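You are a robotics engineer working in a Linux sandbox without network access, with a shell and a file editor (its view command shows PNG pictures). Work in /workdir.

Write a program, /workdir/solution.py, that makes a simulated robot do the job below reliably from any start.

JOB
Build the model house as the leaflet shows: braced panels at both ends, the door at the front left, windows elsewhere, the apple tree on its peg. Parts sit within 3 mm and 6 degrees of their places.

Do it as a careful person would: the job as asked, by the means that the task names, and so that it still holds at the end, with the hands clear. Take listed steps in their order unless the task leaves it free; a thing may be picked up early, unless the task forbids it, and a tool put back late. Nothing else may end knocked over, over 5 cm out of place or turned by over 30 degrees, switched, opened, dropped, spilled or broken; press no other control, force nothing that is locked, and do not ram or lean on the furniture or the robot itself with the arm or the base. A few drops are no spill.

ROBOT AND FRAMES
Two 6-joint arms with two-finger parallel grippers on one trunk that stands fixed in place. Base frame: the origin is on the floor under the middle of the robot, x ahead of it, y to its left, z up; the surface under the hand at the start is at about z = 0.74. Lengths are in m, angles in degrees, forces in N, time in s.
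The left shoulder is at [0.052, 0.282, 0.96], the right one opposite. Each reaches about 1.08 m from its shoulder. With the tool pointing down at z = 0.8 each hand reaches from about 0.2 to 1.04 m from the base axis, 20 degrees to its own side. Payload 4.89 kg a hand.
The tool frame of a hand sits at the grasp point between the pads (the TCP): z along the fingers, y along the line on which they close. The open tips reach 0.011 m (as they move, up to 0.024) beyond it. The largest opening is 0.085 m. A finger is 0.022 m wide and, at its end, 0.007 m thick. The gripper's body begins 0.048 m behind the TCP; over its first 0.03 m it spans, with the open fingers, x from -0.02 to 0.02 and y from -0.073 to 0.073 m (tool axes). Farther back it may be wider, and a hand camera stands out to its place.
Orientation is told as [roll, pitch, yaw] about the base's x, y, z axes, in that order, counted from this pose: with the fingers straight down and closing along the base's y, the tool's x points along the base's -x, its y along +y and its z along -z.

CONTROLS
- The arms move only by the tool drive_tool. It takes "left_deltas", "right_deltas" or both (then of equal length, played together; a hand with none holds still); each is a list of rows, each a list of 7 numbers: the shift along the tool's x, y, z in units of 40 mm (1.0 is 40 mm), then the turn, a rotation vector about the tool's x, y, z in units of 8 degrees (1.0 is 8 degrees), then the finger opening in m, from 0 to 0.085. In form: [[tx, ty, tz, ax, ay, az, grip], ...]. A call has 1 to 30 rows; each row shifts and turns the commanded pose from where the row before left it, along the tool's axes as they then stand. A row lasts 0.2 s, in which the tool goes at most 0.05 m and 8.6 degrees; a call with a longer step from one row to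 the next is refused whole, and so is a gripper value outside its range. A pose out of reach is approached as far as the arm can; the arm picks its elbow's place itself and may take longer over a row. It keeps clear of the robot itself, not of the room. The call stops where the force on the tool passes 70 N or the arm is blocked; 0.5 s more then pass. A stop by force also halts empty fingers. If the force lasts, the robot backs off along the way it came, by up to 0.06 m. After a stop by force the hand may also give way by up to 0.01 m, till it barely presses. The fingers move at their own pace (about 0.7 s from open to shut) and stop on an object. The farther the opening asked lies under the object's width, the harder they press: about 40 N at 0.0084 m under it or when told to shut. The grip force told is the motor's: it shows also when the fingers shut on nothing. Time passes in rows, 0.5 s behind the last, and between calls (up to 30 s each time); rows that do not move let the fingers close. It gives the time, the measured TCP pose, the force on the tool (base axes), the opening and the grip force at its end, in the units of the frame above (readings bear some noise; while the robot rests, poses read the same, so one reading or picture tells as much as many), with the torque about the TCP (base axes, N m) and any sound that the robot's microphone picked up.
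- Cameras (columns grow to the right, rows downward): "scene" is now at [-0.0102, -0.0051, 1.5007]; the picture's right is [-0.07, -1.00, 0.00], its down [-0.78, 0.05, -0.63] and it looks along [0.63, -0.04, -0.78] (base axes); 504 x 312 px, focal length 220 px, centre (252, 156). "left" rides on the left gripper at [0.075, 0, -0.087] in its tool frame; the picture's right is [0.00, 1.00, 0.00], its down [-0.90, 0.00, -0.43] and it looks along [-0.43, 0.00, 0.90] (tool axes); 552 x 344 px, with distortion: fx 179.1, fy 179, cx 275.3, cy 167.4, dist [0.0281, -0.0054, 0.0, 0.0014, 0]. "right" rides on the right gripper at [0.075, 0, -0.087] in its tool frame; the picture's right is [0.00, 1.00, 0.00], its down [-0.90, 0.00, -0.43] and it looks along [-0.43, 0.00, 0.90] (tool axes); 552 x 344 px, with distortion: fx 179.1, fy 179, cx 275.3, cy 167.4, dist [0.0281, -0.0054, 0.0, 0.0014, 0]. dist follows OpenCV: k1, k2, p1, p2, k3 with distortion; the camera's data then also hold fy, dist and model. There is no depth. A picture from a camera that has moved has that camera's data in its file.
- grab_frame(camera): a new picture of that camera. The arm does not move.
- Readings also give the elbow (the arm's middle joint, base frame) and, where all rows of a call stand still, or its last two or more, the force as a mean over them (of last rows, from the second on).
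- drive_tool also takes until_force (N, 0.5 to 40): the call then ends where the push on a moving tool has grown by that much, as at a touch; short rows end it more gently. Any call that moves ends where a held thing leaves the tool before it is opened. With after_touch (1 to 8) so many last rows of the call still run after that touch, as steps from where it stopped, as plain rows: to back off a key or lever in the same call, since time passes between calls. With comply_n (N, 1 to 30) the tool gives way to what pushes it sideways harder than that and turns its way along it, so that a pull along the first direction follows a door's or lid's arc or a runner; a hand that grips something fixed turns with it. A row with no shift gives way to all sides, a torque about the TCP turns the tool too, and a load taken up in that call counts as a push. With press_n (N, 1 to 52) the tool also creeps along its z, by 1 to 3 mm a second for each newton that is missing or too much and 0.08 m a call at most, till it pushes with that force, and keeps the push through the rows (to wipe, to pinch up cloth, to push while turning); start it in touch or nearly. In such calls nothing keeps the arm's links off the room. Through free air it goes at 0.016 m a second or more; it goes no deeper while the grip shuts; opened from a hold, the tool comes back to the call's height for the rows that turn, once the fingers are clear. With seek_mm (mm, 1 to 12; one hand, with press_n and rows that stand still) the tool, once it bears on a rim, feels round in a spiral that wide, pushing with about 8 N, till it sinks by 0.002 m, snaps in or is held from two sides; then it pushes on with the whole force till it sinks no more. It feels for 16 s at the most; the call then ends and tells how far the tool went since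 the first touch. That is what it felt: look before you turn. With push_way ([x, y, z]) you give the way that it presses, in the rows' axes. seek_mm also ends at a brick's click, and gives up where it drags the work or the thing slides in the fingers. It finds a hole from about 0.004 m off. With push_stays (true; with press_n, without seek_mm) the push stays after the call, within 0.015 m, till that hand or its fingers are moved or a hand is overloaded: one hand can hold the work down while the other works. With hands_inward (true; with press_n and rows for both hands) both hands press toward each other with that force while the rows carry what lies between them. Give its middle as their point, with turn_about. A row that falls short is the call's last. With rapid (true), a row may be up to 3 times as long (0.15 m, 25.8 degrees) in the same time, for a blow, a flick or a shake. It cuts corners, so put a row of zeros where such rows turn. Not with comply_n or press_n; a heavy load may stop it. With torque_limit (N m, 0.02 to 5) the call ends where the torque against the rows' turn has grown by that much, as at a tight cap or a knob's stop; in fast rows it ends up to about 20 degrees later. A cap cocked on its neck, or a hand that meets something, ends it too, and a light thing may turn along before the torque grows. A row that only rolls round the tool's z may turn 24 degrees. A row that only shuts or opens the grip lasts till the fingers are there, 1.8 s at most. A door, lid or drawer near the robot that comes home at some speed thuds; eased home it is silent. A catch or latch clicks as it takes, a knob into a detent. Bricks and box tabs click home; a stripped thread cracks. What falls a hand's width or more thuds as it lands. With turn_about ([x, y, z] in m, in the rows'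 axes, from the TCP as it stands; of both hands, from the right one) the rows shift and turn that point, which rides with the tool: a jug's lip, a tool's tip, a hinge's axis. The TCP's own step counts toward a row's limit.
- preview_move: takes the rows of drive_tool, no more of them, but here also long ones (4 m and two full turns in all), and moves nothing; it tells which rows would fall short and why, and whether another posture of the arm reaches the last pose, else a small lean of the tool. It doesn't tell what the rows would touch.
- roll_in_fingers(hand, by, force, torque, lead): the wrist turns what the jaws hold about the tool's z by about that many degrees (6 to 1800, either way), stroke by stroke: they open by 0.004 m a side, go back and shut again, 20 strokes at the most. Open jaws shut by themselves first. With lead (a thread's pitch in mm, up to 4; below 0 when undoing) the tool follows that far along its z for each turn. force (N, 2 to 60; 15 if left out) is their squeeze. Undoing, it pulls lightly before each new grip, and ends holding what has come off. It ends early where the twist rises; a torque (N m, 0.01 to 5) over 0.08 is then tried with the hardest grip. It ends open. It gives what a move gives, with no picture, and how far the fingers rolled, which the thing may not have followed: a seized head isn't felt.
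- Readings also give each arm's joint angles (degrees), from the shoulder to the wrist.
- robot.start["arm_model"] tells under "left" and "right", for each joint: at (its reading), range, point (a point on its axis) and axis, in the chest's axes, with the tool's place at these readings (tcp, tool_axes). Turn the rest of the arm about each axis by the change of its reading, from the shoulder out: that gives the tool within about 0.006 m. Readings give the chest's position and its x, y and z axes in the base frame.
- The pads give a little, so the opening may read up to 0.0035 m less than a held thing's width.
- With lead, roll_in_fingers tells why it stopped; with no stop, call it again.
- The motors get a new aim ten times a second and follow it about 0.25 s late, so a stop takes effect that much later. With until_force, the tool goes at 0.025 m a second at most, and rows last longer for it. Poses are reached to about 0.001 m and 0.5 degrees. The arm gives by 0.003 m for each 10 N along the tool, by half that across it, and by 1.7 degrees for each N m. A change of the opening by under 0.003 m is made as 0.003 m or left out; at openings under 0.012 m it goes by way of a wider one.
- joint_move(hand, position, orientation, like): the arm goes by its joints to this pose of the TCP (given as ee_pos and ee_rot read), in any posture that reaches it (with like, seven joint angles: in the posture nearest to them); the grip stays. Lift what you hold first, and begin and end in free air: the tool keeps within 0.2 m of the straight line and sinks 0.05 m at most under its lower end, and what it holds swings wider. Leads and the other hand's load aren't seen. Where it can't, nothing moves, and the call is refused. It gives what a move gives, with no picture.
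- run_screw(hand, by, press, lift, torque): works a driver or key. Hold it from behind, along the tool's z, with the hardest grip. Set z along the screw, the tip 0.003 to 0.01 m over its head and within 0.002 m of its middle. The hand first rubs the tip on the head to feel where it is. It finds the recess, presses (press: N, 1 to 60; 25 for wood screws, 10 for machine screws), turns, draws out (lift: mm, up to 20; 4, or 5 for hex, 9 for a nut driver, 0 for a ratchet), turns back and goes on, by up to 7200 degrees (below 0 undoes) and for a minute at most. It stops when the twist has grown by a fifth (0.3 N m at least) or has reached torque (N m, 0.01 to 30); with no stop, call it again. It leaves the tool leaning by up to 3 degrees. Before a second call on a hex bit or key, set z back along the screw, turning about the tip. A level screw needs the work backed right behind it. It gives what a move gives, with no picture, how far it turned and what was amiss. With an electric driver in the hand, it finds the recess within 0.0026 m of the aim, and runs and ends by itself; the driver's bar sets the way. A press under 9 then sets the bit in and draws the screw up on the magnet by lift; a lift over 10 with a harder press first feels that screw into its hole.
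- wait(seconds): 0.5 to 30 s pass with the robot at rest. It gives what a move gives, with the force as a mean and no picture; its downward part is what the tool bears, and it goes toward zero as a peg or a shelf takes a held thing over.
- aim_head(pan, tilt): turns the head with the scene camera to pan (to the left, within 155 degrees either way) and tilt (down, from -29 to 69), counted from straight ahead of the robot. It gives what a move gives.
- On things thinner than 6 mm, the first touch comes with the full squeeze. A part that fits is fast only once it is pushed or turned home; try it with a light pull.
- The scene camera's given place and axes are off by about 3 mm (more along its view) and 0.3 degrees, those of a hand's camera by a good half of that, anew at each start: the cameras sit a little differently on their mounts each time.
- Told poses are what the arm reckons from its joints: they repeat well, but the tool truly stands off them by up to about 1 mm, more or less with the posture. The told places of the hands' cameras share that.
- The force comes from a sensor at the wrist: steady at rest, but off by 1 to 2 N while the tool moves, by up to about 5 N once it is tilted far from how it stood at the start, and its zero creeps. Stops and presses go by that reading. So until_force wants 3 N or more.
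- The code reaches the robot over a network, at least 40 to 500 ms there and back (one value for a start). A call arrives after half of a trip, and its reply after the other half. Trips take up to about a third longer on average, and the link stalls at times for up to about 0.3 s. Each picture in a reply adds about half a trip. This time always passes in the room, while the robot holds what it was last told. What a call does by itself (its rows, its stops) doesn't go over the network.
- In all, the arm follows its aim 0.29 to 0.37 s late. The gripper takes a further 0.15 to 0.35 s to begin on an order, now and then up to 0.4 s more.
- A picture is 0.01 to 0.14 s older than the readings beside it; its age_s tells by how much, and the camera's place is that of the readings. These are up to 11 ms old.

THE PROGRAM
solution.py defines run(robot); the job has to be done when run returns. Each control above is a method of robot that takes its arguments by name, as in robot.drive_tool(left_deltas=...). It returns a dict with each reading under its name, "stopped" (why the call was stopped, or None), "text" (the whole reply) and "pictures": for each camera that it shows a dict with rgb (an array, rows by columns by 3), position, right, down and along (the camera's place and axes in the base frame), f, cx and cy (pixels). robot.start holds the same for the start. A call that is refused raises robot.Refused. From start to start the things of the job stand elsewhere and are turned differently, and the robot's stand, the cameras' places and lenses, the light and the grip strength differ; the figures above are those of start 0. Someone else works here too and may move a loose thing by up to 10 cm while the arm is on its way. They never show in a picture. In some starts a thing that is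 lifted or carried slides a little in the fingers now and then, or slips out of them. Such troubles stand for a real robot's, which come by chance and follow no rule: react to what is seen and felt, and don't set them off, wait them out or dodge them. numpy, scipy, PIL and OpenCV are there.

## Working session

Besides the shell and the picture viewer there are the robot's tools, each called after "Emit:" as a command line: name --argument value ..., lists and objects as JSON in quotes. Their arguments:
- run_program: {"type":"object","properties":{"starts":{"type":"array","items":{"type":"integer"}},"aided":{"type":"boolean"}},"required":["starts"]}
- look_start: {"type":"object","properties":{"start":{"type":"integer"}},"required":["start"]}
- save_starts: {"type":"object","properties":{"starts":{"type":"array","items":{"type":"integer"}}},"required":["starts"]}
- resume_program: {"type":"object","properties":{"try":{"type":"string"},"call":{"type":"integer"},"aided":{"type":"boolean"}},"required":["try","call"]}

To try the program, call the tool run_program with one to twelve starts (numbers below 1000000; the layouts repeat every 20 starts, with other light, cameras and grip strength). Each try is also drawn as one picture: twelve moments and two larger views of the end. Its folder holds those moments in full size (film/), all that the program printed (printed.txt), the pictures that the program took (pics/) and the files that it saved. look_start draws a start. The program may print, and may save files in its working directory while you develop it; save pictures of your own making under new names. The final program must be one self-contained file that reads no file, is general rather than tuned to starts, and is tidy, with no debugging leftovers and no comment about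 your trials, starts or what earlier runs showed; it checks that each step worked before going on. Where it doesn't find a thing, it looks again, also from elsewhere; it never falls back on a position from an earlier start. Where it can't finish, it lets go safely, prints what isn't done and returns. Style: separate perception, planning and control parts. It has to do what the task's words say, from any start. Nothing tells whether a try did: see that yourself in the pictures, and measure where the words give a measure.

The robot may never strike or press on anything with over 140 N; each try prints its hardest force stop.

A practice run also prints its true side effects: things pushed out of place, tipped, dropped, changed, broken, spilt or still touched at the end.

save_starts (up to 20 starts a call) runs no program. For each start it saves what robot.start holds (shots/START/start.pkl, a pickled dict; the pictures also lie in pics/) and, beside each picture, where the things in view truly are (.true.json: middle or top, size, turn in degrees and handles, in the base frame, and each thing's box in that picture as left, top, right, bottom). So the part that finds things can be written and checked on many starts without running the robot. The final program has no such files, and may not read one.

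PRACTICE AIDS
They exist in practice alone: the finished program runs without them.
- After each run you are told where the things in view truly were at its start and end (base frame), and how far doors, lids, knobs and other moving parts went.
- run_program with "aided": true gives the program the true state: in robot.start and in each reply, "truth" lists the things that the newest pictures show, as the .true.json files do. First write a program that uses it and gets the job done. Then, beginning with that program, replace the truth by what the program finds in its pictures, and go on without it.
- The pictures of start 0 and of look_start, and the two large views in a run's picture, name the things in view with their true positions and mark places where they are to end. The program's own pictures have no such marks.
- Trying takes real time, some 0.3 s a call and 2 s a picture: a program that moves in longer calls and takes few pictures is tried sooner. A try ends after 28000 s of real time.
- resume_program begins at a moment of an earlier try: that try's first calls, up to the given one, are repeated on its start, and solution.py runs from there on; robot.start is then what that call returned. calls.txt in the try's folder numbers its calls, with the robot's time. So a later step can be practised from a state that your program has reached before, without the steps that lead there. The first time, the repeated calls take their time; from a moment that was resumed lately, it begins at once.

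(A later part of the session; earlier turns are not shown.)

```bash
cd /workdir; ls; wc -l src/*.py; cat src/b2_colours.py; cat build.py
```

```text
anal1.py
build.py
cal0.py
cal1.py
cal2.py
cal3.py
colem.py
colfit.py
dev.py
dim1.py
dim2.py
dimfit.py
drops.py
ed.py
geo.py
lib0.py
meas.py
mkres.py
mont.py
mount0.pkl
pics
runs
shots
solution.py
src
src_bak1
start0
t1.py
t_16.py
t_17.py
t_es.py
t_g.py
t_held.py
t_held2.py
t_loc.py
t_plan.py
t_post.py
t_rev.py
t_roof.py
t_roof2.py
t_surv.py
t_tree.py
t_tree2.py
up.py
v
   334 src/a_geometry.py
    35 src/b2_colours.py
   188 src/b_kit.py
   214 src/c2_search.py
   262 src/c3_scene.py
   276 src/c_perception.py
   357 src/d2_planning.py
    57 src/d_kinematics.py
   115 src/e_control.py
   405 src/f_job.py
    83 src/z_debug.py
  2326 total


# Tones of each material: share, mean and spread of brightness and two hues (see colour_features).
COLOURS = {
    TABLE: [(0.09, (-0.22, -0.02, 0.01), (0.13, 0.02, 0.02)),
            (0.50, (0.00, 0.00, 0.00), (0.09, 0.02, 0.02)),
            (0.41, (0.05, 0.00, 0.00), (0.09, 0.02, 0.02))],
    TIMBER: [(0.36, (-1.71, 0.67, -1.03), (0.26, 0.05, 0.21)),
             (0.33, (-1.16, 0.59, -0.75), (0.22, 0.03, 0.12)),
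             (0.32, (-0.92, 0.52, -0.52), (0.21, 0.04, 0.09))],
    PLASTER: [(0.08, (-0.46, 0.30, -0.40), (0.30, 0.03, 0.06)),
              (0.32, (-0.18, 0.23, -0.30), (0.20, 0.03, 0.03)),
              (0.59, (0.26, 0.23, -0.27), (0.14, 0.03, 0.03))],
    WOOD: [(0.43, (-0.51, 0.39, -0.59), (0.17, 0.03, 0.08)),
           (0.57, (-0.14, 0.36, -0.47), (0.20, 0.03, 0.04))],
    THATCH: [(0.34, (-0.62, 0.35, -0.86), (0.14, 0.03, 0.11)),
             (0.66, (-0.30, 0.33, -0.66), (0.14, 0.03, 0.06))],
    GREEN: [(0.22, (-1.30, -0.58, -0.97), (0.23, 0.19, 0.21)),
            (0.54, (-0.84, -0.30, -0.90), (0.18, 0.11, 0.32)),
            (0.24, (-0.50, -0.26, -0.97), (0.14, 0.03, 0.08))],
    STONE: [(0.14, (-0.70, 0.22, -0.19), (0.36, 0.03, 0.04)),
            (0.86, (0.06, 0.21, -0.16), (0.14, 0.03, 0.03))],
    SLATE: [(0.20, (-1.68, -0.22, 0.03), (0.28, 0.12, 0.05)),
            (0.80, (-0.87, 0.04, -0.05), (0.21, 0.04, 0.03))],
    BRICK: [(0.59, (-1.12, 0.84, -0.72), (0.19, 0.04, 0.14)),
            (0.41, (-0.84, 0.69, -0.44), (0.27, 0.09, 0.11))],
    BLUE: [(0.32, (-0.89, -0.13, 0.25), (0.31, 0.16, 0.09)),
           (0.68, (-1.00, -0.83, 0.41), (0.16, 0.20, 0.03))],
    PURPLE: [(1.00, (-0.58, 0.51, 0.71), (0.23, 0.13, 0.16))],
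    BLACK: [(0.46, (-2.30, 0.02, -0.07), (0.37, 0.17, 0.14)),
            (0.54, (-1.71, 0.12, -0.08), (0.29, 0.06, 0.06))],
    PAPER: [(0.12, (-0.66, 0.29, -0.43), (0.23, 0.09, 0.21)),
            (0.25, (-0.25, 0.19, -0.18), (0.17, 0.03, 0.04)),
            (0.63, (0.28, 0.18, -0.15), (0.14, 0.03, 0.03))],
}
import glob,sys
F=sorted(glob.glob('/workdir/src/[a-y]*.py'),key=lambda f:(f.split('/')[-1][0],f.split('/')[-1][1]!='_',f))
if 'final' not in sys.argv: F+=['/workdir/src/z_debug.py']+[a for a in sys.argv[1:]]
s=''.join(open(f).read() for f in F); compile(s,'solution.py','exec'); open('/workdir/solution.py','w').write(s); print(len(s.split('\n')),'lines')
```

```bash
cd /workdir; cat src/c_perception.py
```

```text
# =============================================================================
# Perception
# =============================================================================

GAMMA = 1.9
DOUBT = 2.5
COLOUR_GRID = ((-3.0, 0.1, 40), (-1.1, 0.03, 100), (-2.1, 0.03, 110))


class Thing:
    """A shape at a pose in the base frame."""

    def __init__(self, shape, pose, kind=None):
        self.shape, self.pose, self.kind = shape, pose, kind

    def middle(self):
        return carry(self.pose, self.shape.middle)


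class View:
    """One picture with its camera, and what the known things should look like in it."""

    _rays = {}

    def __init__(self, picture, mount, own):
        self.rgb = np.asarray(picture["rgb"], np.float32)
        self.light = (self.rgb / 255) ** np.float32(GAMMA)
        self.size = np.array(self.rgb.shape[1::-1])
        self.focal = np.array([picture["f"], picture.get("fy", picture["f"])], float)
        self.centre = np.array([picture["cx"], picture["cy"]], float)
        self.lens = np.array(picture.get("dist", np.zeros(5)), float)
        axes = np.array([picture[key] for key in ("right", "down", "along")], float).T
        self.told = frame(Rotation.from_matrix(axes).as_matrix(), picture["position"])
        self.pose = self.told @ mount
        self.own = own
        self.likeness = colour_likeness(self.rgb)
        self.best = self.likeness.max(-1)
        self.lenient = (self.likeness + cv2.dilate(self.likeness, np.ones((3, 3), np.uint8))) / 2
        self.depth = self.label = self._bar = None

    def pixels(self, points):
        """Pixels of points that are given in the camera's frame."""
        depth = np.maximum(points[..., 2], 0.002)
        x, y = np.clip(points[..., 0] / depth, -2, 2), np.clip(points[..., 1] / depth, -2, 2)
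        k1, k2, p1, p2, k3 = self.lens
        r = x * x + y * y
        gain = 1 + r * (k1 + r * (k2 + r * k3))
        bent = (x * gain + 2 * p1 * x * y + p2 * (r + 2 * x * x), y * gain + 2 * p2 * x * y + p1 * (r + 2 * y * y))
        return np.stack(bent, -1) * self.focal + self.centre

    def project(self, points):
        return self.pixels(carry(inverse(self.pose), points))

    def rays(self):
        """The ray of every pixel in the camera's frame, of unit depth."""
        key = (*self.size, *self.focal, *self.centre, *self.lens)
        if key not in View._rays:
            grid = np.dstack(np.meshgrid(*map(np.arange, self.size))).astype(float)
            rays = np.dstack([(grid - self.centre) / self.focal, np.ones(grid.shape[:2])])
            for _ in range(8):
                rays[..., :2] += (grid - self.pixels(rays)) / self.focal
            View._rays[key] = rays.astype(np.float32)
        return View._rays[key]

    def inside(self, pixels, margin=0):
        return np.all((pixels >= margin) & (pixels <= self.size - 1 - margin), axis=-1)

    def cells(self, pixels):
        """Row and column of the nearest pixels, for indexing."""
        index = np.clip(np.rint(pixels).astype(int), 0, self.size - 1)
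        return index[..., 1], index[..., 0]

    def sample(self, pixels):
        return cv2.remap(self.light, pixels.astype(np.float32), None, cv2.INTER_CUBIC,
                         borderMode=cv2.BORDER_REPLICATE)

    def expect(self, things):
        """Draws the depth and material that the given things and the robot itself should show."""
        self.depth = np.full(self.rgb.shape[:2], 3, np.float32)
        self.label = np.full(self.rgb.shape[:2], UNKNOWN, np.uint8)
        for thing in list(things) + self.own:
            self.draw(thing)
        return self

    def draw(self, thing):
        self._bar = None
        placed = inverse(self.pose) @ thing.pose
        origin, back = inverse(placed)[:3, 3], placed[:3, :3].astype(np.float32)
        for solid in thing.shape.solids:
            corners = carry(placed, solid.points)
            if corners[:, 2].max() < 0.01:
                continue
            pixels = self.pixels(corners)
            margin = 3 + 0.05 * np.ptp(pixels, axis=0).max()
            low = np.maximum(pixels.min(0) - margin, 0).astype(int)
            high = np.minimum(pixels.max(0) + margin + 1, self.size).astype(int)
            if np.any(high <= low):
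                continue
            window = np.s_[low[1]:high[1], low[0]:high[0]]
            local = self.rays()[window] @ back
            way = solid.hit(origin, local)
            nearer = way < self.depth[window]
            self.depth[window][nearer] = way[nearer]
            self.label[window][nearer] = thing.shape.painted(
                origin + local[nearer] * way[nearer, None], solid.material)

    def bar(self):
        """The likeness that a material must beat at each pixel to count as something new there."""
        if self._bar is None:
            self._bar = self.best - DOUBT
            for shift in ((0, 0), (2, 0), (-2, 0), (0, 2), (0, -2)):
                label = np.roll(self.label, shift, (0, 1))
                known = np.take_along_axis(self.likeness, label[..., None], 2)[..., 0]
                self._bar = np.maximum(self._bar, np.where(label >= PAPER, self.best, known))
        return self._bar


def colour_features(rgb):
    """Brightness and two hues of each pixel, relative to the table top in the same picture."""
    logs = np.log(cv2.GaussianBlur(rgb, (0, 0), 0.6) + 8)
    red, green, blue = np.moveaxis(logs, -1, 0)
    features = np.dstack([(red + green + blue) / 3, red - green, blue - green])
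    table = ((blue - red > 0.12) & (blue - red < 0.8) & (blue - green < 0.3) & (green > 4.3))[::3, ::3]
    if table.sum() < 200:
        return features - np.float32([5.05, -0.17, 0.11])
    return features - np.median(features[::3, ::3][table], axis=0)


@functools.cache
def colour_table():
    """Log-likelihood of every material on a grid of colour features."""
    axes = [np.float32(low + step * np.arange(count)) for low, step, count in COLOUR_GRID]
    table = np.full([len(a) for a in axes] + [UNKNOWN + 1], -6, np.float32)
    for material, tones in COLOURS.items():
        density = np.exp(-6)
        for share, mean, spread in tones:
            far = sum(((a - m) / s) ** 2 for a, m, s in zip(np.ix_(*axes), mean, spread))
            density = density + 0.07 * share / np.prod(spread) * (1 + far / 6) ** -4.5
        table[..., material] = np.log(density)
    return table


def colour_likeness(rgb):
    """Log-likelihood of every pixel's colour under every material."""
    low, step, count = np.float32(COLOUR_GRID).T
    cells = np.clip((colour_features(rgb) - low) / step + 0.5, 0, count - 1).astype(int)
    return colour_table()[cells[..., 0], cells[..., 1], cells[..., 2]]


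def trace_edges(view, shape, placed, reach):
    """Finds the shape's visible edges in the picture, near where the pose (camera frame) puts them.

    Gives the edge points, their normals and found places in the picture, and their weights;
    a weight of zero marks an edge that should show but doesn't.
    """
    points, along, one, two = shape.outline
    eye = inverse(placed)[:3, 3]
    sight = unit(eye - points)
    facing_one, facing_two = np.sum(one * sight, 1), np.sum(two * sight, 1)
    front, back = np.maximum(facing_one, facing_two), np.minimum(facing_one, facing_two)
    sharp = np.sum(one * two, 1) < 0.5
    rise = (inverse(placed) @ inverse(view.pose))[:3, 2]
    shade = (one - two) @ rise
    rim = (front > 0) & (back <= 0)
    crease = sharp & (back > 0.2) & (np.abs(shade) > 0.6)
    in_camera = carry(placed, points)
    pixels = view.pixels(in_camera)
    keep = (rim | crease) & view.inside(pixels, reach + 4) & (in_camera[:, 2] > 0.02)
    keep &= np.abs(np.sum(along * sight, 1)) < 0.95
    keep[keep] = shape.hit(eye, points[keep] - eye, 0.1 * MM)[0] > 0.995
    points, along, one, two, sight, pixels, rim, shade, depth = (
        a[keep] for a in (points, along, one, two, sight, pixels, rim, shade, in_camera[:, 2]))
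    if not len(points):
        return points, pixels, pixels, np.zeros(0)

    across = unit(np.cross(along, sight))
    outward = np.where(rim, np.sum(across * (one + two), 1), -np.sum(across * (one - two), 1) * shade)
    across *= np.sign(outward)[:, None] * (depth / view.focal[0])[:, None]
    tangent = unit(view.pixels(carry(placed, points + MM * along)) - pixels)
    normal = tangent[:, ::-1] * (1, -1)
    normal *= np.sign(np.sum(normal * (view.pixels(carry(placed, points + across)) - pixels), 1))[:, None]

    materials, clear = [], np.ones(len(points), bool)
    for side in (-1.2, 1.2):
        way, own = shape.hit(eye, points + side * across - eye)
        cell = view.cells(pixels + side * normal)
        materials.append(np.where(way * depth < view.depth[cell] + MM, own, view.label[cell]))
        clear &= view.depth[view.cells(pixels + 2 * side * normal)] > depth - 0.006
    inner, outer = materials
    alike = inner == outer
    clear &= (view.depth[view.cells(pixels)] > depth - 0.002) & ~(alike & rim)
    points, pixels, normal, tangent, inner, outer, alike = (
        a[clear] for a in (points, pixels, normal, tangent, inner, outer, alike))
    if not len(points):
        return points, pixels, pixels, np.zeros(0)

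    steps = np.arange(-reach - 2, reach + 2.1, 0.5)
    line = pixels[:, None] + steps[:, None] * normal[:, None]
    colours = sum(view.sample(line + s * tangent[:, None]) for s in (-0.6, 0.6)) / 2
    slope = colours[:, 2:] - colours[:, :-2]
    strength = np.linalg.norm(slope, axis=2)[:, 2:-2]
    contrast = 116 * strength / (np.abs(colours.mean(2))[:, 3:-3] + 0.01) ** (1 - 1 / GAMMA)
    rows, columns = view.cells(line)
    likeness = view.likeness
    lead = likeness[rows, columns, inner[:, None]] - likeness[rows, columns, outer[:, None]]
    fits = np.clip((lead[:, :-6] - lead[:, 6:]) / 3, 0, 1)
    fits = np.where(alike[:, None], np.where(slope.sum(2)[:, 2:-2] < 0, 1, 0.6), fits)
    peak = (strength[:, 1:-1] >= strength[:, :-2]) & (strength[:, 1:-1] > strength[:, 2:])
    offsets = steps[4:-4]
    merit = peak * fits[:, 1:-1] * np.minimum(contrast[:, 1:-1], 40) * np.exp(-0.5 * (offsets / reach) ** 2)
    best, index = merit.argmax(1), np.arange(len(points))
    before, top, after = (strength[index, best + k] for k in range(3))
    found = offsets[best] + 0.25 * (before - after) / np.minimum(before - 2 * top + after, -1e-6)
    weight = np.clip((merit[index, best] - 3) / 20, 0, 1) * np.where(alike, 0.4, 1)
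    return points, normal, pixels + found[:, None] * normal, weight


def match_edges(shape, views, place, spread, reaches):
    """Finds the values with which place(values), the shape's pose in each camera, fits the edges.

    spread is how far each value is expected to lie from zero.
    """
    spread = np.asarray(spread, float)
    scaled = np.zeros(len(spread))
    for reach in reaches:
        traces = [trace_edges(v, shape, p, reach) for v, p in zip(views, place(scaled * spread))]
        weight = np.concatenate([t[3] for t in traces])

        def misses(values):
            return np.concatenate([np.sum(normal * (view.pixels(carry(placed, points)) - found), 1)
                                   for view, placed, (points, normal, found, _)
                                   in zip(views, place(values * spread), traces)])

        miss = misses(scaled)
        slopes = np.array([(misses(scaled + 0.01 * e) - miss) / 0.01 for e in np.eye(len(spread))]).T
        step = np.zeros(len(spread))
        for scale in (0.6, 0.4, 0.3, 0.25, 0.25):
            trust = weight / (1 + ((miss + slopes @ step) / (scale * reach)) ** 2) ** 2 / 0.5 ** 2
            normal_matrix = slopes.T @ (trust[:, None] * slopes) + np.eye(len(spread))
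            step = -np.linalg.solve(normal_matrix, slopes.T @ (trust * miss) + scaled)
        scaled += step
    return scaled * spread


def refine(shape, pose, views, spread, axes=np.eye(3), pivot=None, reaches=(3, 2, 1.5)):
    """The pose that fits the pictures' edges; spread bounds shift and turn along the given axes."""
    pivot = carry(pose, shape.middle) if pivot is None else pivot
    cameras = [inverse(view.pose) for view in views]
    free = np.flatnonzero(spread)

    def moved(values):
        step = np.zeros(6)
        step[free] = values
        return nudged(pose, np.concatenate([axes @ step[:3], axes @ step[3:]]), pivot)

    def place(values):
        placed = moved(values)
        return [camera @ placed for camera in cameras]

    return moved(match_edges(shape, views, place, np.asarray(spread)[free], reaches))


def edge_share(shape, pose, views):
    """The share of the shape's visible edges that the pictures show right where the pose puts them.

    Edges of all directions have the same say, however short they are.
    """
    shown, expected = np.eye(2), 2 * np.eye(2)
    for view in views:
        placed = inverse(view.pose) @ pose
        points, normal, found, weight = trace_edges(view, shape, placed, 1.5)
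        hits = (weight > 0) & (np.abs(np.sum(normal * (view.pixels(carry(placed, points)) - found), 1)) < 0.8)
        shown, expected = shown + normal[hits].T @ normal[hits], expected + normal.T @ normal
    return np.trace(np.linalg.solve(expected, shown)) / 2
```

```bash
cd /workdir; cat src/c2_search.py; cat src/c3_scene.py
```

```text
def judge(shape, poses, views, new=True, patches=120):
    """Weighs many poses of a shape by the colours at which they put its faces.

    Gives the evidence and the amount in sight, both in units of one full, clear sight of the
    shape. With new, colours that the known things explain anyway count for nothing.
    """
    points, normals, areas, materials = (column[:patches] for column in shape.skin)
    areas = np.float32(4 * areas / areas.sum())
    points, normals = np.float32(points), np.float32(normals)
    evidence = sight = 0
    for view in views:
        placed = np.float32(inverse(view.pose) @ poses)
        spots = carry(placed, points)
        facing = -np.sum(normals @ np.swapaxes(placed[..., :3, :3], -1, -2) * unit(spots), -1)
        pixels = view.pixels(spots)
        rows, columns = view.cells(pixels)
        shown = view.inside(pixels) & (spots[..., 2] > 0.02) & (spots[..., 2] < view.depth[rows, columns] + 0.006)
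        weights = areas * np.maximum(facing, 0) * shown
        bar = view.bar()[rows, columns] if new else view.best[rows, columns] - DOUBT
        gains = np.clip((view.lenient[rows, columns, materials] - bar) / DOUBT, -1, 1)
        evidence = evidence + (weights * gains).sum(-1)
        sight = sight + (weights * (view.label[rows, columns] < PAPER) if new else weights).sum(-1)
    return evidence, sight


def guesses(shape, rests, views, count, rng):
    """Random poses that put a face of the shape on an unexplained pixel of that face's colour."""
    points, normals, areas, materials = shape.skin
    marks = []
    for view in views:
        for material in np.unique(materials):
            gain = cv2.blur(np.clip(view.likeness[..., material] - view.bar(), -DOUBT, DOUBT), (3, 3))
            rows, columns = np.nonzero((gain > 0.5 * DOUBT) & (view.depth < 1.2))
            rays = view.rays()[rows, columns] * view.depth[rows, columns, None]
            marks.append(np.column_stack([carry(view.pose, rays), np.tile(view.pose[:3, 3], (len(rows), 1)),
                                          np.full(len(rows), material)]))
    marks = np.vstack(marks)
    poses = [np.zeros((0, 4, 4))]
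    for material in np.unique(marks[:, 6]):
        own, fitting = np.flatnonzero(materials == material), marks[marks[:, 6] == material]
        number = int(3 * count * areas[own].sum() / areas.sum())
        patch, mark = rng.choice(own, number), rng.choice(fitting, number)
        lying = frames(turns(np.outer(rng.uniform(-180, 180, number), UP)), 0) @ rng.choice(rests, number)
        spot = np.einsum("nij,nj->ni", lying[:, :3, :3], points[patch]) + lying[:, :3, 3]
        to_eye = unit(mark[:, 3:6] - mark[:, :3])
        lying[:, :3, 3] += mark[:, :3] + to_eye * spot[:, 2:] / np.maximum(to_eye[:, 2:], 0.2) - spot
        poses.append(lying[np.einsum("nij,nj,ni->n", lying[:, :3, :3], normals[patch], to_eye) > 0.2])
    return np.concatenate(poses)


def distinct(shape, poses, merits, count):
    """The best poses, leaving out those that lie close to a better one."""
    middles, chosen = carry(poses, shape.middle), []
    free = np.ones(len(poses), bool)
    while free.any() and len(chosen) < count:
        best = np.flatnonzero(free)[merits[free].argmax()]
        chosen.append(best)
        cosine = (np.sum(poses[:, :3, :3] * poses[best, :3, :3], axis=(1, 2)) - 1) / 2
        free &= (np.linalg.norm(middles - middles[best], axis=1) > 0.3 * shape.radius) | (cosine < 0.85)
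    return poses[chosen]


def turned_about(shape, poses, rotations):
    """Poses of a shape, each turned about its middle."""
    rotations = rotations @ poses[:, :3, :3]
    return frames(rotations, carry(poses, shape.middle) - rotations @ shape.middle)


def climb(shape, poses, merit, spread, rng, rounds=10, tries=20):
    """Improves each pose by ever smaller random steps; spread scales their shifts and turns."""
    index = np.arange(len(poses))
    for scale in np.geomspace(1, 0.12, rounds):
        steps = rng.normal(size=(len(poses), tries, 6)) * spread * scale
        steps[:, 0] = 0
        steps, start = steps.reshape(-1, 6), np.repeat(poses, tries, axis=0)
        trials = turned_about(shape, start, turns(steps[:, 3:]))
        trials[:, :3, 3] += steps[:, :3]
        merits = merit(trials).reshape(len(poses), tries)
        poses = trials.reshape(len(poses), tries, 4, 4)[index, merits.argmax(1)]
    return poses, merits.max(1)


def find_table(views):
    """The table top: the rectangle around the largest patch of its colour."""
    grid = np.dstack(np.meshgrid(np.arange(0.1, 1.4, 0.01), np.arange(-1.1, 1.1, 0.01), TABLE_Z))
    votes = 0
    for view in views:
        spots = carry(inverse(view.expect([]).pose), grid)
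        pixels = view.pixels(spots)
        cells = view.cells(pixels)
        shown = view.inside(pixels) & (spots[..., 2] > 0.1) & (view.depth[cells] > spots[..., 2])
        votes = votes + shown * np.where(view.likeness[..., TABLE][cells] > view.best[cells] - 1, 1.0, -0.7)
    patch = cv2.morphologyEx(np.uint8(votes > 0), cv2.MORPH_OPEN, np.ones((5, 5), np.uint8))
    count, labels, stats, _ = cv2.connectedComponentsWithStats(patch)
    if count < 2:
        return None
    largest = labels == 1 + stats[1:, cv2.CC_STAT_AREA].argmax()
    (x, y), (length, width), yaw = cv2.minAreaRect(np.float32(grid[largest][:, :2] / MM))
    return Thing(Shape([box(length + 10, width + 10, (-30, 0), TABLE)]), upright(x * MM, y * MM, TABLE_Z, yaw))


def within(table, points):
    """How far points lie inside the table's edge."""
    return np.min(table.shape.high[:2] - np.abs(carry(inverse(table.pose), points)[..., :2]), axis=-1)


def find_standing(kind, shape, views, table, rng):
    """The likeliest pose for a thing that stands upright on the table."""
    def merit(poses, patches=120):
        return np.where(within(table, poses[:, :3, 3]) > 0, judge(shape, poses, views, patches=patches)[0], -np.inf)

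    poses = guesses(shape, np.eye(4)[None], views, 1500, rng)
    if not len(poses):
        return None
    poses[:, 2, 3] = TABLE_Z
    step = 0.004 + 0.1 * shape.radius
    poses, merits = climb(shape, distinct(shape, poses, merit(poses), 14), merit, [step, step, 0, 0, 0, 18], rng)
    best = poses[merits.argmax()]
    turned = [nudged(best, np.array([0, 0, 0, 0, 0, angle]), carry(best, shape.middle))
              for angle in {1: (0, 0, 180, 180), 4: (0, -30, 30)}.get(kind.folds, (0,))]
    poses = climb(shape, np.array(turned), lambda p: merit(p, 700), [step / 2, step / 2, 0, 0, 0, 6], rng)[0]
    reaches = (12, 9, 6, 4, 3, 2) if kind is LEAFLET else (3, 2, 1.5)
    poses = [refine(shape, pose, views, [step / 2, step / 2, 0, 0, 0, 10 * (kind is not TREE)], reaches=reaches)
             for pose in poses]
    return max(poses, key=lambda pose: quality(shape, pose, views))


def quality(shape, pose, views):
    """One figure for how well colours and edges together bear out a pose."""
    evidence, sight = judge(shape, pose, views, patches=1500)
    return evidence + 0.7 * sight * (edge_share(shape, pose, views) - 0.5)


def find_fallen(shape, views, table, relief, rng):
    """The likeliest pose for a part that may lie or lean anywhere, any way up."""
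    hull = np.vstack([shape.corners[::1 + len(shape.corners) // 60], shape.skin[0][:60]])
    step = 0.003 + 0.08 * shape.radius

    def merit(poses):
        evidence, sight = judge(shape, poses, views)
        points = carry(poses, hull)
        unrest = np.clip(np.abs(relief.clearance(points)) / MM - 2, 0, 15)
        sunk = np.maximum(TABLE_Z - 0.003 - points[..., 2].min(-1), 0) / MM
        return np.where(within(table, poses[:, :3, 3]) > -0.03, evidence - 0.02 * (unrest + sunk) * sight, -np.inf)

    def lowered(poses):
        poses[:, 2, 3] -= relief.clearance(carry(poses, hull))
        return poses

    def promising(poses, count):
        return distinct(shape, poses, merit(poses), count)

    flat = guesses(shape, shape.rests, views, 2500, rng)
    if not len(flat):
        return None
    slanted = lowered(turned_about(shape, flat, turns(rng.normal(0, 25, (len(flat), 3)))))
    poses = np.concatenate([climb(shape, promising(flat, 16), merit, [step, step, 0, 0, 0, 18], rng)[0],
                            promising(slanted, 16)])
    poses, merits = climb(shape, poses, merit, [step, step, step, 12, 12, 12], rng, rounds=14)

    quarter_turns = Rotation.create_group("O").as_matrix()
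    for _ in range(2):
        best = distinct(shape, poses, merits, 4)
        tumbled = turned_about(shape, np.repeat(best, 1000, 0), Rotation.random(1000 * len(best), rng).as_matrix())
        tumbled[:, :3, 3] += rng.normal(0, step, (len(tumbled), 3))
        alike = [turned_about(shape, pose[None], pose[:3, :3] @ quarter_turns @ pose[:3, :3].T) for pose in best[:2]]
        poses = np.concatenate([best, promising(tumbled, 16), promising(lowered(tumbled), 8), *alike])
        poses, merits = climb(shape, poses, merit, [step, step, step, 10, 10, 10], rng, rounds=12)
    poses = [refine(shape, pose, views, [0.003] * 3 + [6] * 3, reaches=(4, 3, 2, 1.5))
             for pose in distinct(shape, poses, merits, 8)]
    return max(poses, key=lambda pose: quality(shape, pose, views))


def resting(shape, pose):
    """The pose set exactly on the table, if it is close to one of the shape's rests; else None."""
    rest = max(shape.rests, key=lambda r: r[2, :3] @ pose[2, :3])
    rotation = swing(pose[:3, :3] @ rest[2, :3], UP) @ pose[:3, :3]
    middle = carry(pose, shape.middle)
    level = frame(rotation, [*(middle - rotation @ shape.middle)[:2], TABLE_Z + rest[2, 3]])
    rise = carry(pose, shape.corners)[:, 2] - carry(level, shape.corners)[:, 2]
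    return level if np.abs(rise).max() < 0.003 else None


def find_held(shape, pose, view, axes, pads, steady):
    """The pose of a part in the fingers, which may have slid and swung between the pads.

    If it has not, steady is how far it may still lie from the given pose along and about the tool's axes.
    """
    down = unit(-UP + axes[:, 1] * axes[2, 1])
    starts = [nudged(pose, np.concatenate([way * MM * down, angle * axes[:, 1]]), pads)
              for way in range(-4, 22, 2) for angle in (-7, -3.5, 0, 3.5, 7)]
    poses = [refine(shape, pose, [view], steady, axes, pads)]
    poses += [refine(shape, start, [view], [0.5 * MM, 0.25 * MM, MM, 0.2, 1, 0.2], axes, pads) for start in starts]
    evidence, sight = judge(shape, np.array(poses), [view], patches=1500)
    merits = 0.5 * evidence / (sight[0] + 0.01)
    merits += [edge_share(shape, p, [view]) - 0.015 * turn_between(p, pose) for p in poses]
    merits[0] += 0.12
    return poses[merits.argmax()]


def find_mount(shape, pose, views):
    """How a hand's camera sits on its mount, from pictures of one standing thing; and that thing's pose."""
    def both(values):
        return (nudged(np.eye(4), values[:6], np.zeros(3)),
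                nudged(pose, np.array([values[6], values[7], 0, 0, 0, values[8]]), pose[:3, 3]))

    def place(values):
        mount, placed = both(values)
        return [inverse(view.told @ mount) @ placed for view in views]

    spread = [0.002, 0.002, 0.004] + [0.2] * 3 + [0.004, 0.004, 2]
    return both(match_edges(shape, views, place, spread, (6, 5, 4, 3, 2, 1.5)))


def mismatch(kind, pose, other):
    """Distance and angle between two poses of a part, allowing for the turns in which it looks the same."""
    if kind is TREE:
        angle = tilt_of(inverse(other) @ pose)
    else:
        angle = min(turn_between(pose, twin) for twin in twins(kind, other))
    return np.linalg.norm(carry(pose, kind.shape.middle) - carry(other, kind.shape.middle)), angle


def lie_alike(shape, pose, other):
    """Whether a shape takes up about the same room in two poses."""
    return shape.gap(carry(inverse(other) @ pose, shape.corners)).max() < 0.005


def twins(kind, pose):
    return np.array([pose @ upright(yaw=360 * i / kind.folds) for i in range(kind.folds)])


class Scene:
    """What is known of the things on the table. A thing's pose is None while it is missing."""

    def __init__(self):
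        self.rng = np.random.default_rng(0)
        self.table = None
        self.leaflet, self.base, self.rack = (Thing(k.shape, None, k) for k in (LEAFLET, BASE, RACK))
        self.parts = [Thing(seat.kind.shape, None, seat.kind) for seat in SEATS]
        self.seated = {}
        self.racked = dict(enumerate(p for p in self.parts if p.kind in PANELS))
        self.cornered, self.last_seen = set(), {}

    def things(self, without=()):
        everything = [self.leaflet, self.base, self.rack] + self.parts
        return [t for t in everything if t.pose is not None and t not in without]

    def backdrop(self, without=()):
        return [self.table] + self.things(without)

    def relief(self, without=(), more=()):
        return Relief(self.things(without) + list(more), TABLE_Z)

    def riders(self, thing):
        """The parts that go along when the base or the rack is moved."""
        return list({self.base: self.seated, self.rack: self.racked}.get(thing, {}).values())

    def move(self, thing, pose):
        for rider in self.riders(thing):
            if rider.pose is not None:
                rider.pose = pose @ inverse(thing.pose) @ rider.pose
        thing.pose = pose

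    def free(self, part):
        """Takes a part off the lists of seats and slots."""
        self.seated = {seat: p for seat, p in self.seated.items() if p is not part}
        self.racked = {slot: p for slot, p in self.racked.items() if p is not part}

    def forget(self, thing):
        """Counts a thing as missing, with all that it carries."""
        self.last_seen[thing] = thing.pose
        self.free(thing)
        for gone in [thing, *self.riders(thing)]:
            gone.pose = None

    def carrier(self, part):
        """The base or the rack, as a list, if it carries the part."""
        return [thing for thing in (self.base, self.rack) if part in self.riders(thing)]

    def with_load(self, part):
        """A part and all seated parts that it holds up."""
        seats = [seat for seat, p in self.seated.items() if p is part]
        for seat in SEATS:
            if seat in self.seated and any(holder in seats for holder in seat.on):
                seats.append(seat)
        return [part] + [self.seated[seat] for seat in seats[1:]]

    def missing(self):
        return [thing for thing in [self.base, self.rack] + self.parts if thing.pose is None]

    def loose(self):
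        return [p for p in self.parts if p.pose is not None and p not in self.seated.values()]

    def strays(self):
        """The parts that lie on, lean against or are hemmed in by other things, the highest first."""
        parts = [p for p in self.loose()
                 if p in self.cornered or (not self.carrier(p) and resting(p.shape, p.pose) is None)]
        return sorted(parts, key=lambda p: -p.middle()[2])

    def stands(self, part):
        """Whether a part stands upright on the table, in the rack or in its seat."""
        return bool(self.carrier(part)) or (tilt_of(part.pose) < 1 and abs(part.pose[2, 3] - TABLE_Z) < MM)

    def covered(self):
        """The seated parts that the loft floor or the roof holds in place and shades."""
        lid = max((SEATS.index(seat) for seat in self.seated if seat.kind in (LOFT, ROOF)), default=0)
        return [self.seated[seat] for seat in SEATS[:lid] if seat in self.seated]

    def open_seats(self, kind):
        return [s for s in SEATS if s.kind is kind and s not in self.seated and all(h in self.seated for h in s.on)]

    def target(self, seat):
        """Where a seat's part belongs, going by the parts that are to hold it."""
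        pose = self.base.pose @ seat.pose
        holders = [(self.base.pose @ s.pose, self.seated[s]) for s in seat.on if s in self.seated]
        if not holders:
            return pose
        meant = np.array([carry(place, UP * part.shape.high[2]) for place, part in holders])
        found = np.array([carry(part.pose, UP * part.shape.high[2]) for _, part in holders])
        if len(holders) == 1:
            yaw = wrap(yaw_of(holders[0][1].pose) - yaw_of(holders[0][0]), 180)
        else:
            a, b = ((p - p.mean(0)) @ (1, 1j, 0) for p in (meant, found))
            yaw = np.angle(np.sum(b * a.conj()), deg=True)
        return nudged(pose, np.array([*(found - meant).mean(0)[:2], 0, 0, 0, yaw]), meant.mean(0))

    def follow(self, thing, views):
        """Measures a thing anew near its known pose; false if the pictures don't show it there."""
        for view in views:
            view.expect(self.backdrop([thing]))
        shape, pose = thing.shape, thing.pose
        yaw = float(thing.kind is not TREE)
        if self.carrier(thing):
            spread = [0.8 * MM, 0.8 * MM, 0, 0, 0, 1.5 * yaw]
        elif thing in (self.base, self.rack):
            spread = np.array([0.6 * MM, 0.6 * MM, 0, 0, 0, 0.3]) * len(views)
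        elif resting(shape, pose) is not None:
            spread = [3 * MM, 3 * MM, 0, 0, 0, 5 if tilt_of(pose) > 5 else 5 * yaw]
            angles = (0, -30, 30) if thing.kind.folds == 4 and self.stands(thing) else (0,)
            starts = np.array([nudged(pose, np.array([0, 0, 0, 0, 0, a]), thing.middle()) for a in angles])
            poses = climb(shape, starts, lambda p: judge(shape, p, views, patches=300)[0], spread, self.rng)[0]
            poses = [refine(shape, p, views, spread) for p in [pose, *poses]]
            pose = max(poses, key=lambda p: quality(shape, p, views))
        else:
            spread = [1.5 * MM] * 3 + [2] * 3
        pose = refine(shape, pose, views, spread)
        if not self.shown(shape, pose, views):
            return False
        self.move(thing, pose)
        return all(self.sits(thing, seat) for seat, part in self.seated.items() if part is thing)

    def sits(self, part, seat):
        distance, angle = mismatch(part.kind, part.pose, self.base.pose @ seat.pose)
        return distance < 2.7 * MM and angle < 5

    @staticmethod
    def shown(shape, pose, views):
        """Whether colours and edges agree with a pose, or too little of it is in sight to tell."""
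        evidence, sight = judge(shape, pose, views, new=False, patches=1500)
        edges = edge_share(shape, pose, views)
        return sight < 0.12 or (edges > 0.45 and evidence > sight * min(0.1, 0.7 - edges))

    @staticmethod
    def lost(part, view):
        """Whether a picture leaves doubt that a part is still in the fingers."""
        evidence, sight = judge(part.shape, part.pose, [view], new=False, patches=600)
        return evidence < 0.5 * sight

    def doubted(self, views):
        """The things whose colours the pictures don't show at their places."""
        for view in views:
            view.expect(self.backdrop())
        verdicts = [(t, *judge(t.shape, t.pose, views, new=False, patches=600))
                    for t in self.things([self.leaflet, *self.covered()])]
        return [thing for thing, evidence, sight in verdicts if sight > 0.4 and evidence < 0.05 * sight]

    def with_riders(self, thing):
        """One shape for the base or the rack with all that it carries."""
        if thing is self.rack:
            load = [(BRACED.shape, SLOTS[slot]) for slot in self.racked]
        else:
            load = [(seat.kind.shape, seat.pose) for seat in self.seated if thing is self.base]
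        solids = [Solid(carry(pose, s.points) / MM, s.material) for shape, pose in load for s in shape.solids]
        return Shape(thing.shape.solids + solids) if solids else thing.shape

    def berths(self, kind):
        """Poses that a dropped part is apt to fall into: its open seats and the empty slots of the rack."""
        poses = [self.target(seat) for seat in self.open_seats(kind)] if self.base.pose is not None else []
        if kind in PANELS and self.rack.pose is not None:
            poses += [self.rack.pose @ slot @ frame(turn(X, lean), MM * UP)
                      for index, slot in enumerate(SLOTS) if index not in self.racked for lean in (-13, 0, 13)]
        return poses

    def locate(self, thing, views, fallen):
        """Searches the pictures for a missing thing; a fallen one need not stand upright."""
        for view in views:
            view.expect(self.backdrop([thing]))
        shape = self.with_riders(thing)
        poses = [find_standing(thing.kind, shape, views, self.table, self.rng)]
        hints = [self.last_seen[thing]] if thing in self.last_seen else []
        if thing not in self.parts:
            poses += [refine(shape, hint, views, [0.002, 0.002, 0, 0, 0, 1]) for hint in hints]
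        elif fallen:
            poses += [refine(shape, hint, views, [0.002] * 3 + [3] * 3) for hint in hints + self.berths(thing.kind)]
            poses.append(find_fallen(shape, views, self.table, self.relief([thing]), self.rng))
        poses = [p for p in poses if p is not None and carry(p, shape.corners)[:, 2].min() > TABLE_Z - 0.005]
        if not poses:
            return False
        pose = max(poses, key=lambda p: quality(shape, p, views))
        evidence, sight = judge(shape, pose, views, patches=1500)
        if evidence < 0.2 + 0.1 * sight or edge_share(shape, pose, views) < 0.36:
            return False
        thing.pose = pose
        if thing is self.rack:
            for slot, panel in self.racked.items():
                panel.pose = pose @ SLOTS[slot]
        if thing is self.base:
            for seat, part in self.seated.items():
                part.pose = pose @ seat.pose
        return True

    def search(self, views, fallen=True):
        """Looks for all missing things, the large ones first, and gives those that were found."""
        order = [self.leaflet, self.base, self.rack] + sorted(self.parts, key=lambda p: -p.shape.radius)
        found = [thing for thing in order
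                 if thing.pose is None and not self.carrier(thing) and self.locate(thing, views, fallen)]
        for part in self.parts:
            if part in found:
                self.settle(part)
        return found

    def review(self, views, suspects=()):
        """Brings the scene up to date with some pictures, and gives the things that had to be searched for.

        What is missing comes first, since it may hide other things; suspects are measured in any case.
        """
        if not views:
            return []
        found = self.search(views)
        for thing in (self.base, self.rack):
            if thing.pose is not None and not self.follow(thing, views) and (
                    thing in suspects or thing in self.doubted(views)):
                self.forget(thing)
                found += self.search(views)
        doubted, missing = self.doubted(views), self.missing()
        for part in self.parts[::-1]:
            if part.pose is not None and part not in found and part in [*suspects, *doubted]:
                if not self.follow(part, views):
                    self.forget(part)
                    doubted = self.doubted(views)
        return found + (self.search(views) if self.missing() != missing else [])

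    def settle(self, part):
        """Works out from a part's pose whether it rests on the table or sits in its seat."""
        level = resting(part.shape, part.pose)
        part.pose = part.pose if level is None else level
        for seat in self.open_seats(part.kind) if self.base.pose is not None else ():
            if self.sits(part, seat):
                part.pose = upright(*part.pose[:2, 3], TABLE_Z + seat.pose[2, 3], yaw_of(part.pose))
                self.seated[seat] = part

    def sort_panels(self, views):
        """Tells by their printed faces which panel stands in which slot of the rack."""
        panels, poses = list(self.racked.values()), [self.rack.pose @ SLOTS[slot] for slot in self.racked]
        for view in views:
            view.expect(self.backdrop())
        merits = np.array([judge(p.shape, np.array(poses), views, new=False, patches=1500)[0] for p in panels])
        chosen = linear_sum_assignment(merits.T, maximize=True)[1]
        self.racked = {slot: panels[i] for slot, i in zip(self.racked, chosen)}
        for panel, pose in zip(self.racked.values(), poses):
            panel.pose = pose
        for panel in panels:
            self.follow(panel, views)
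```

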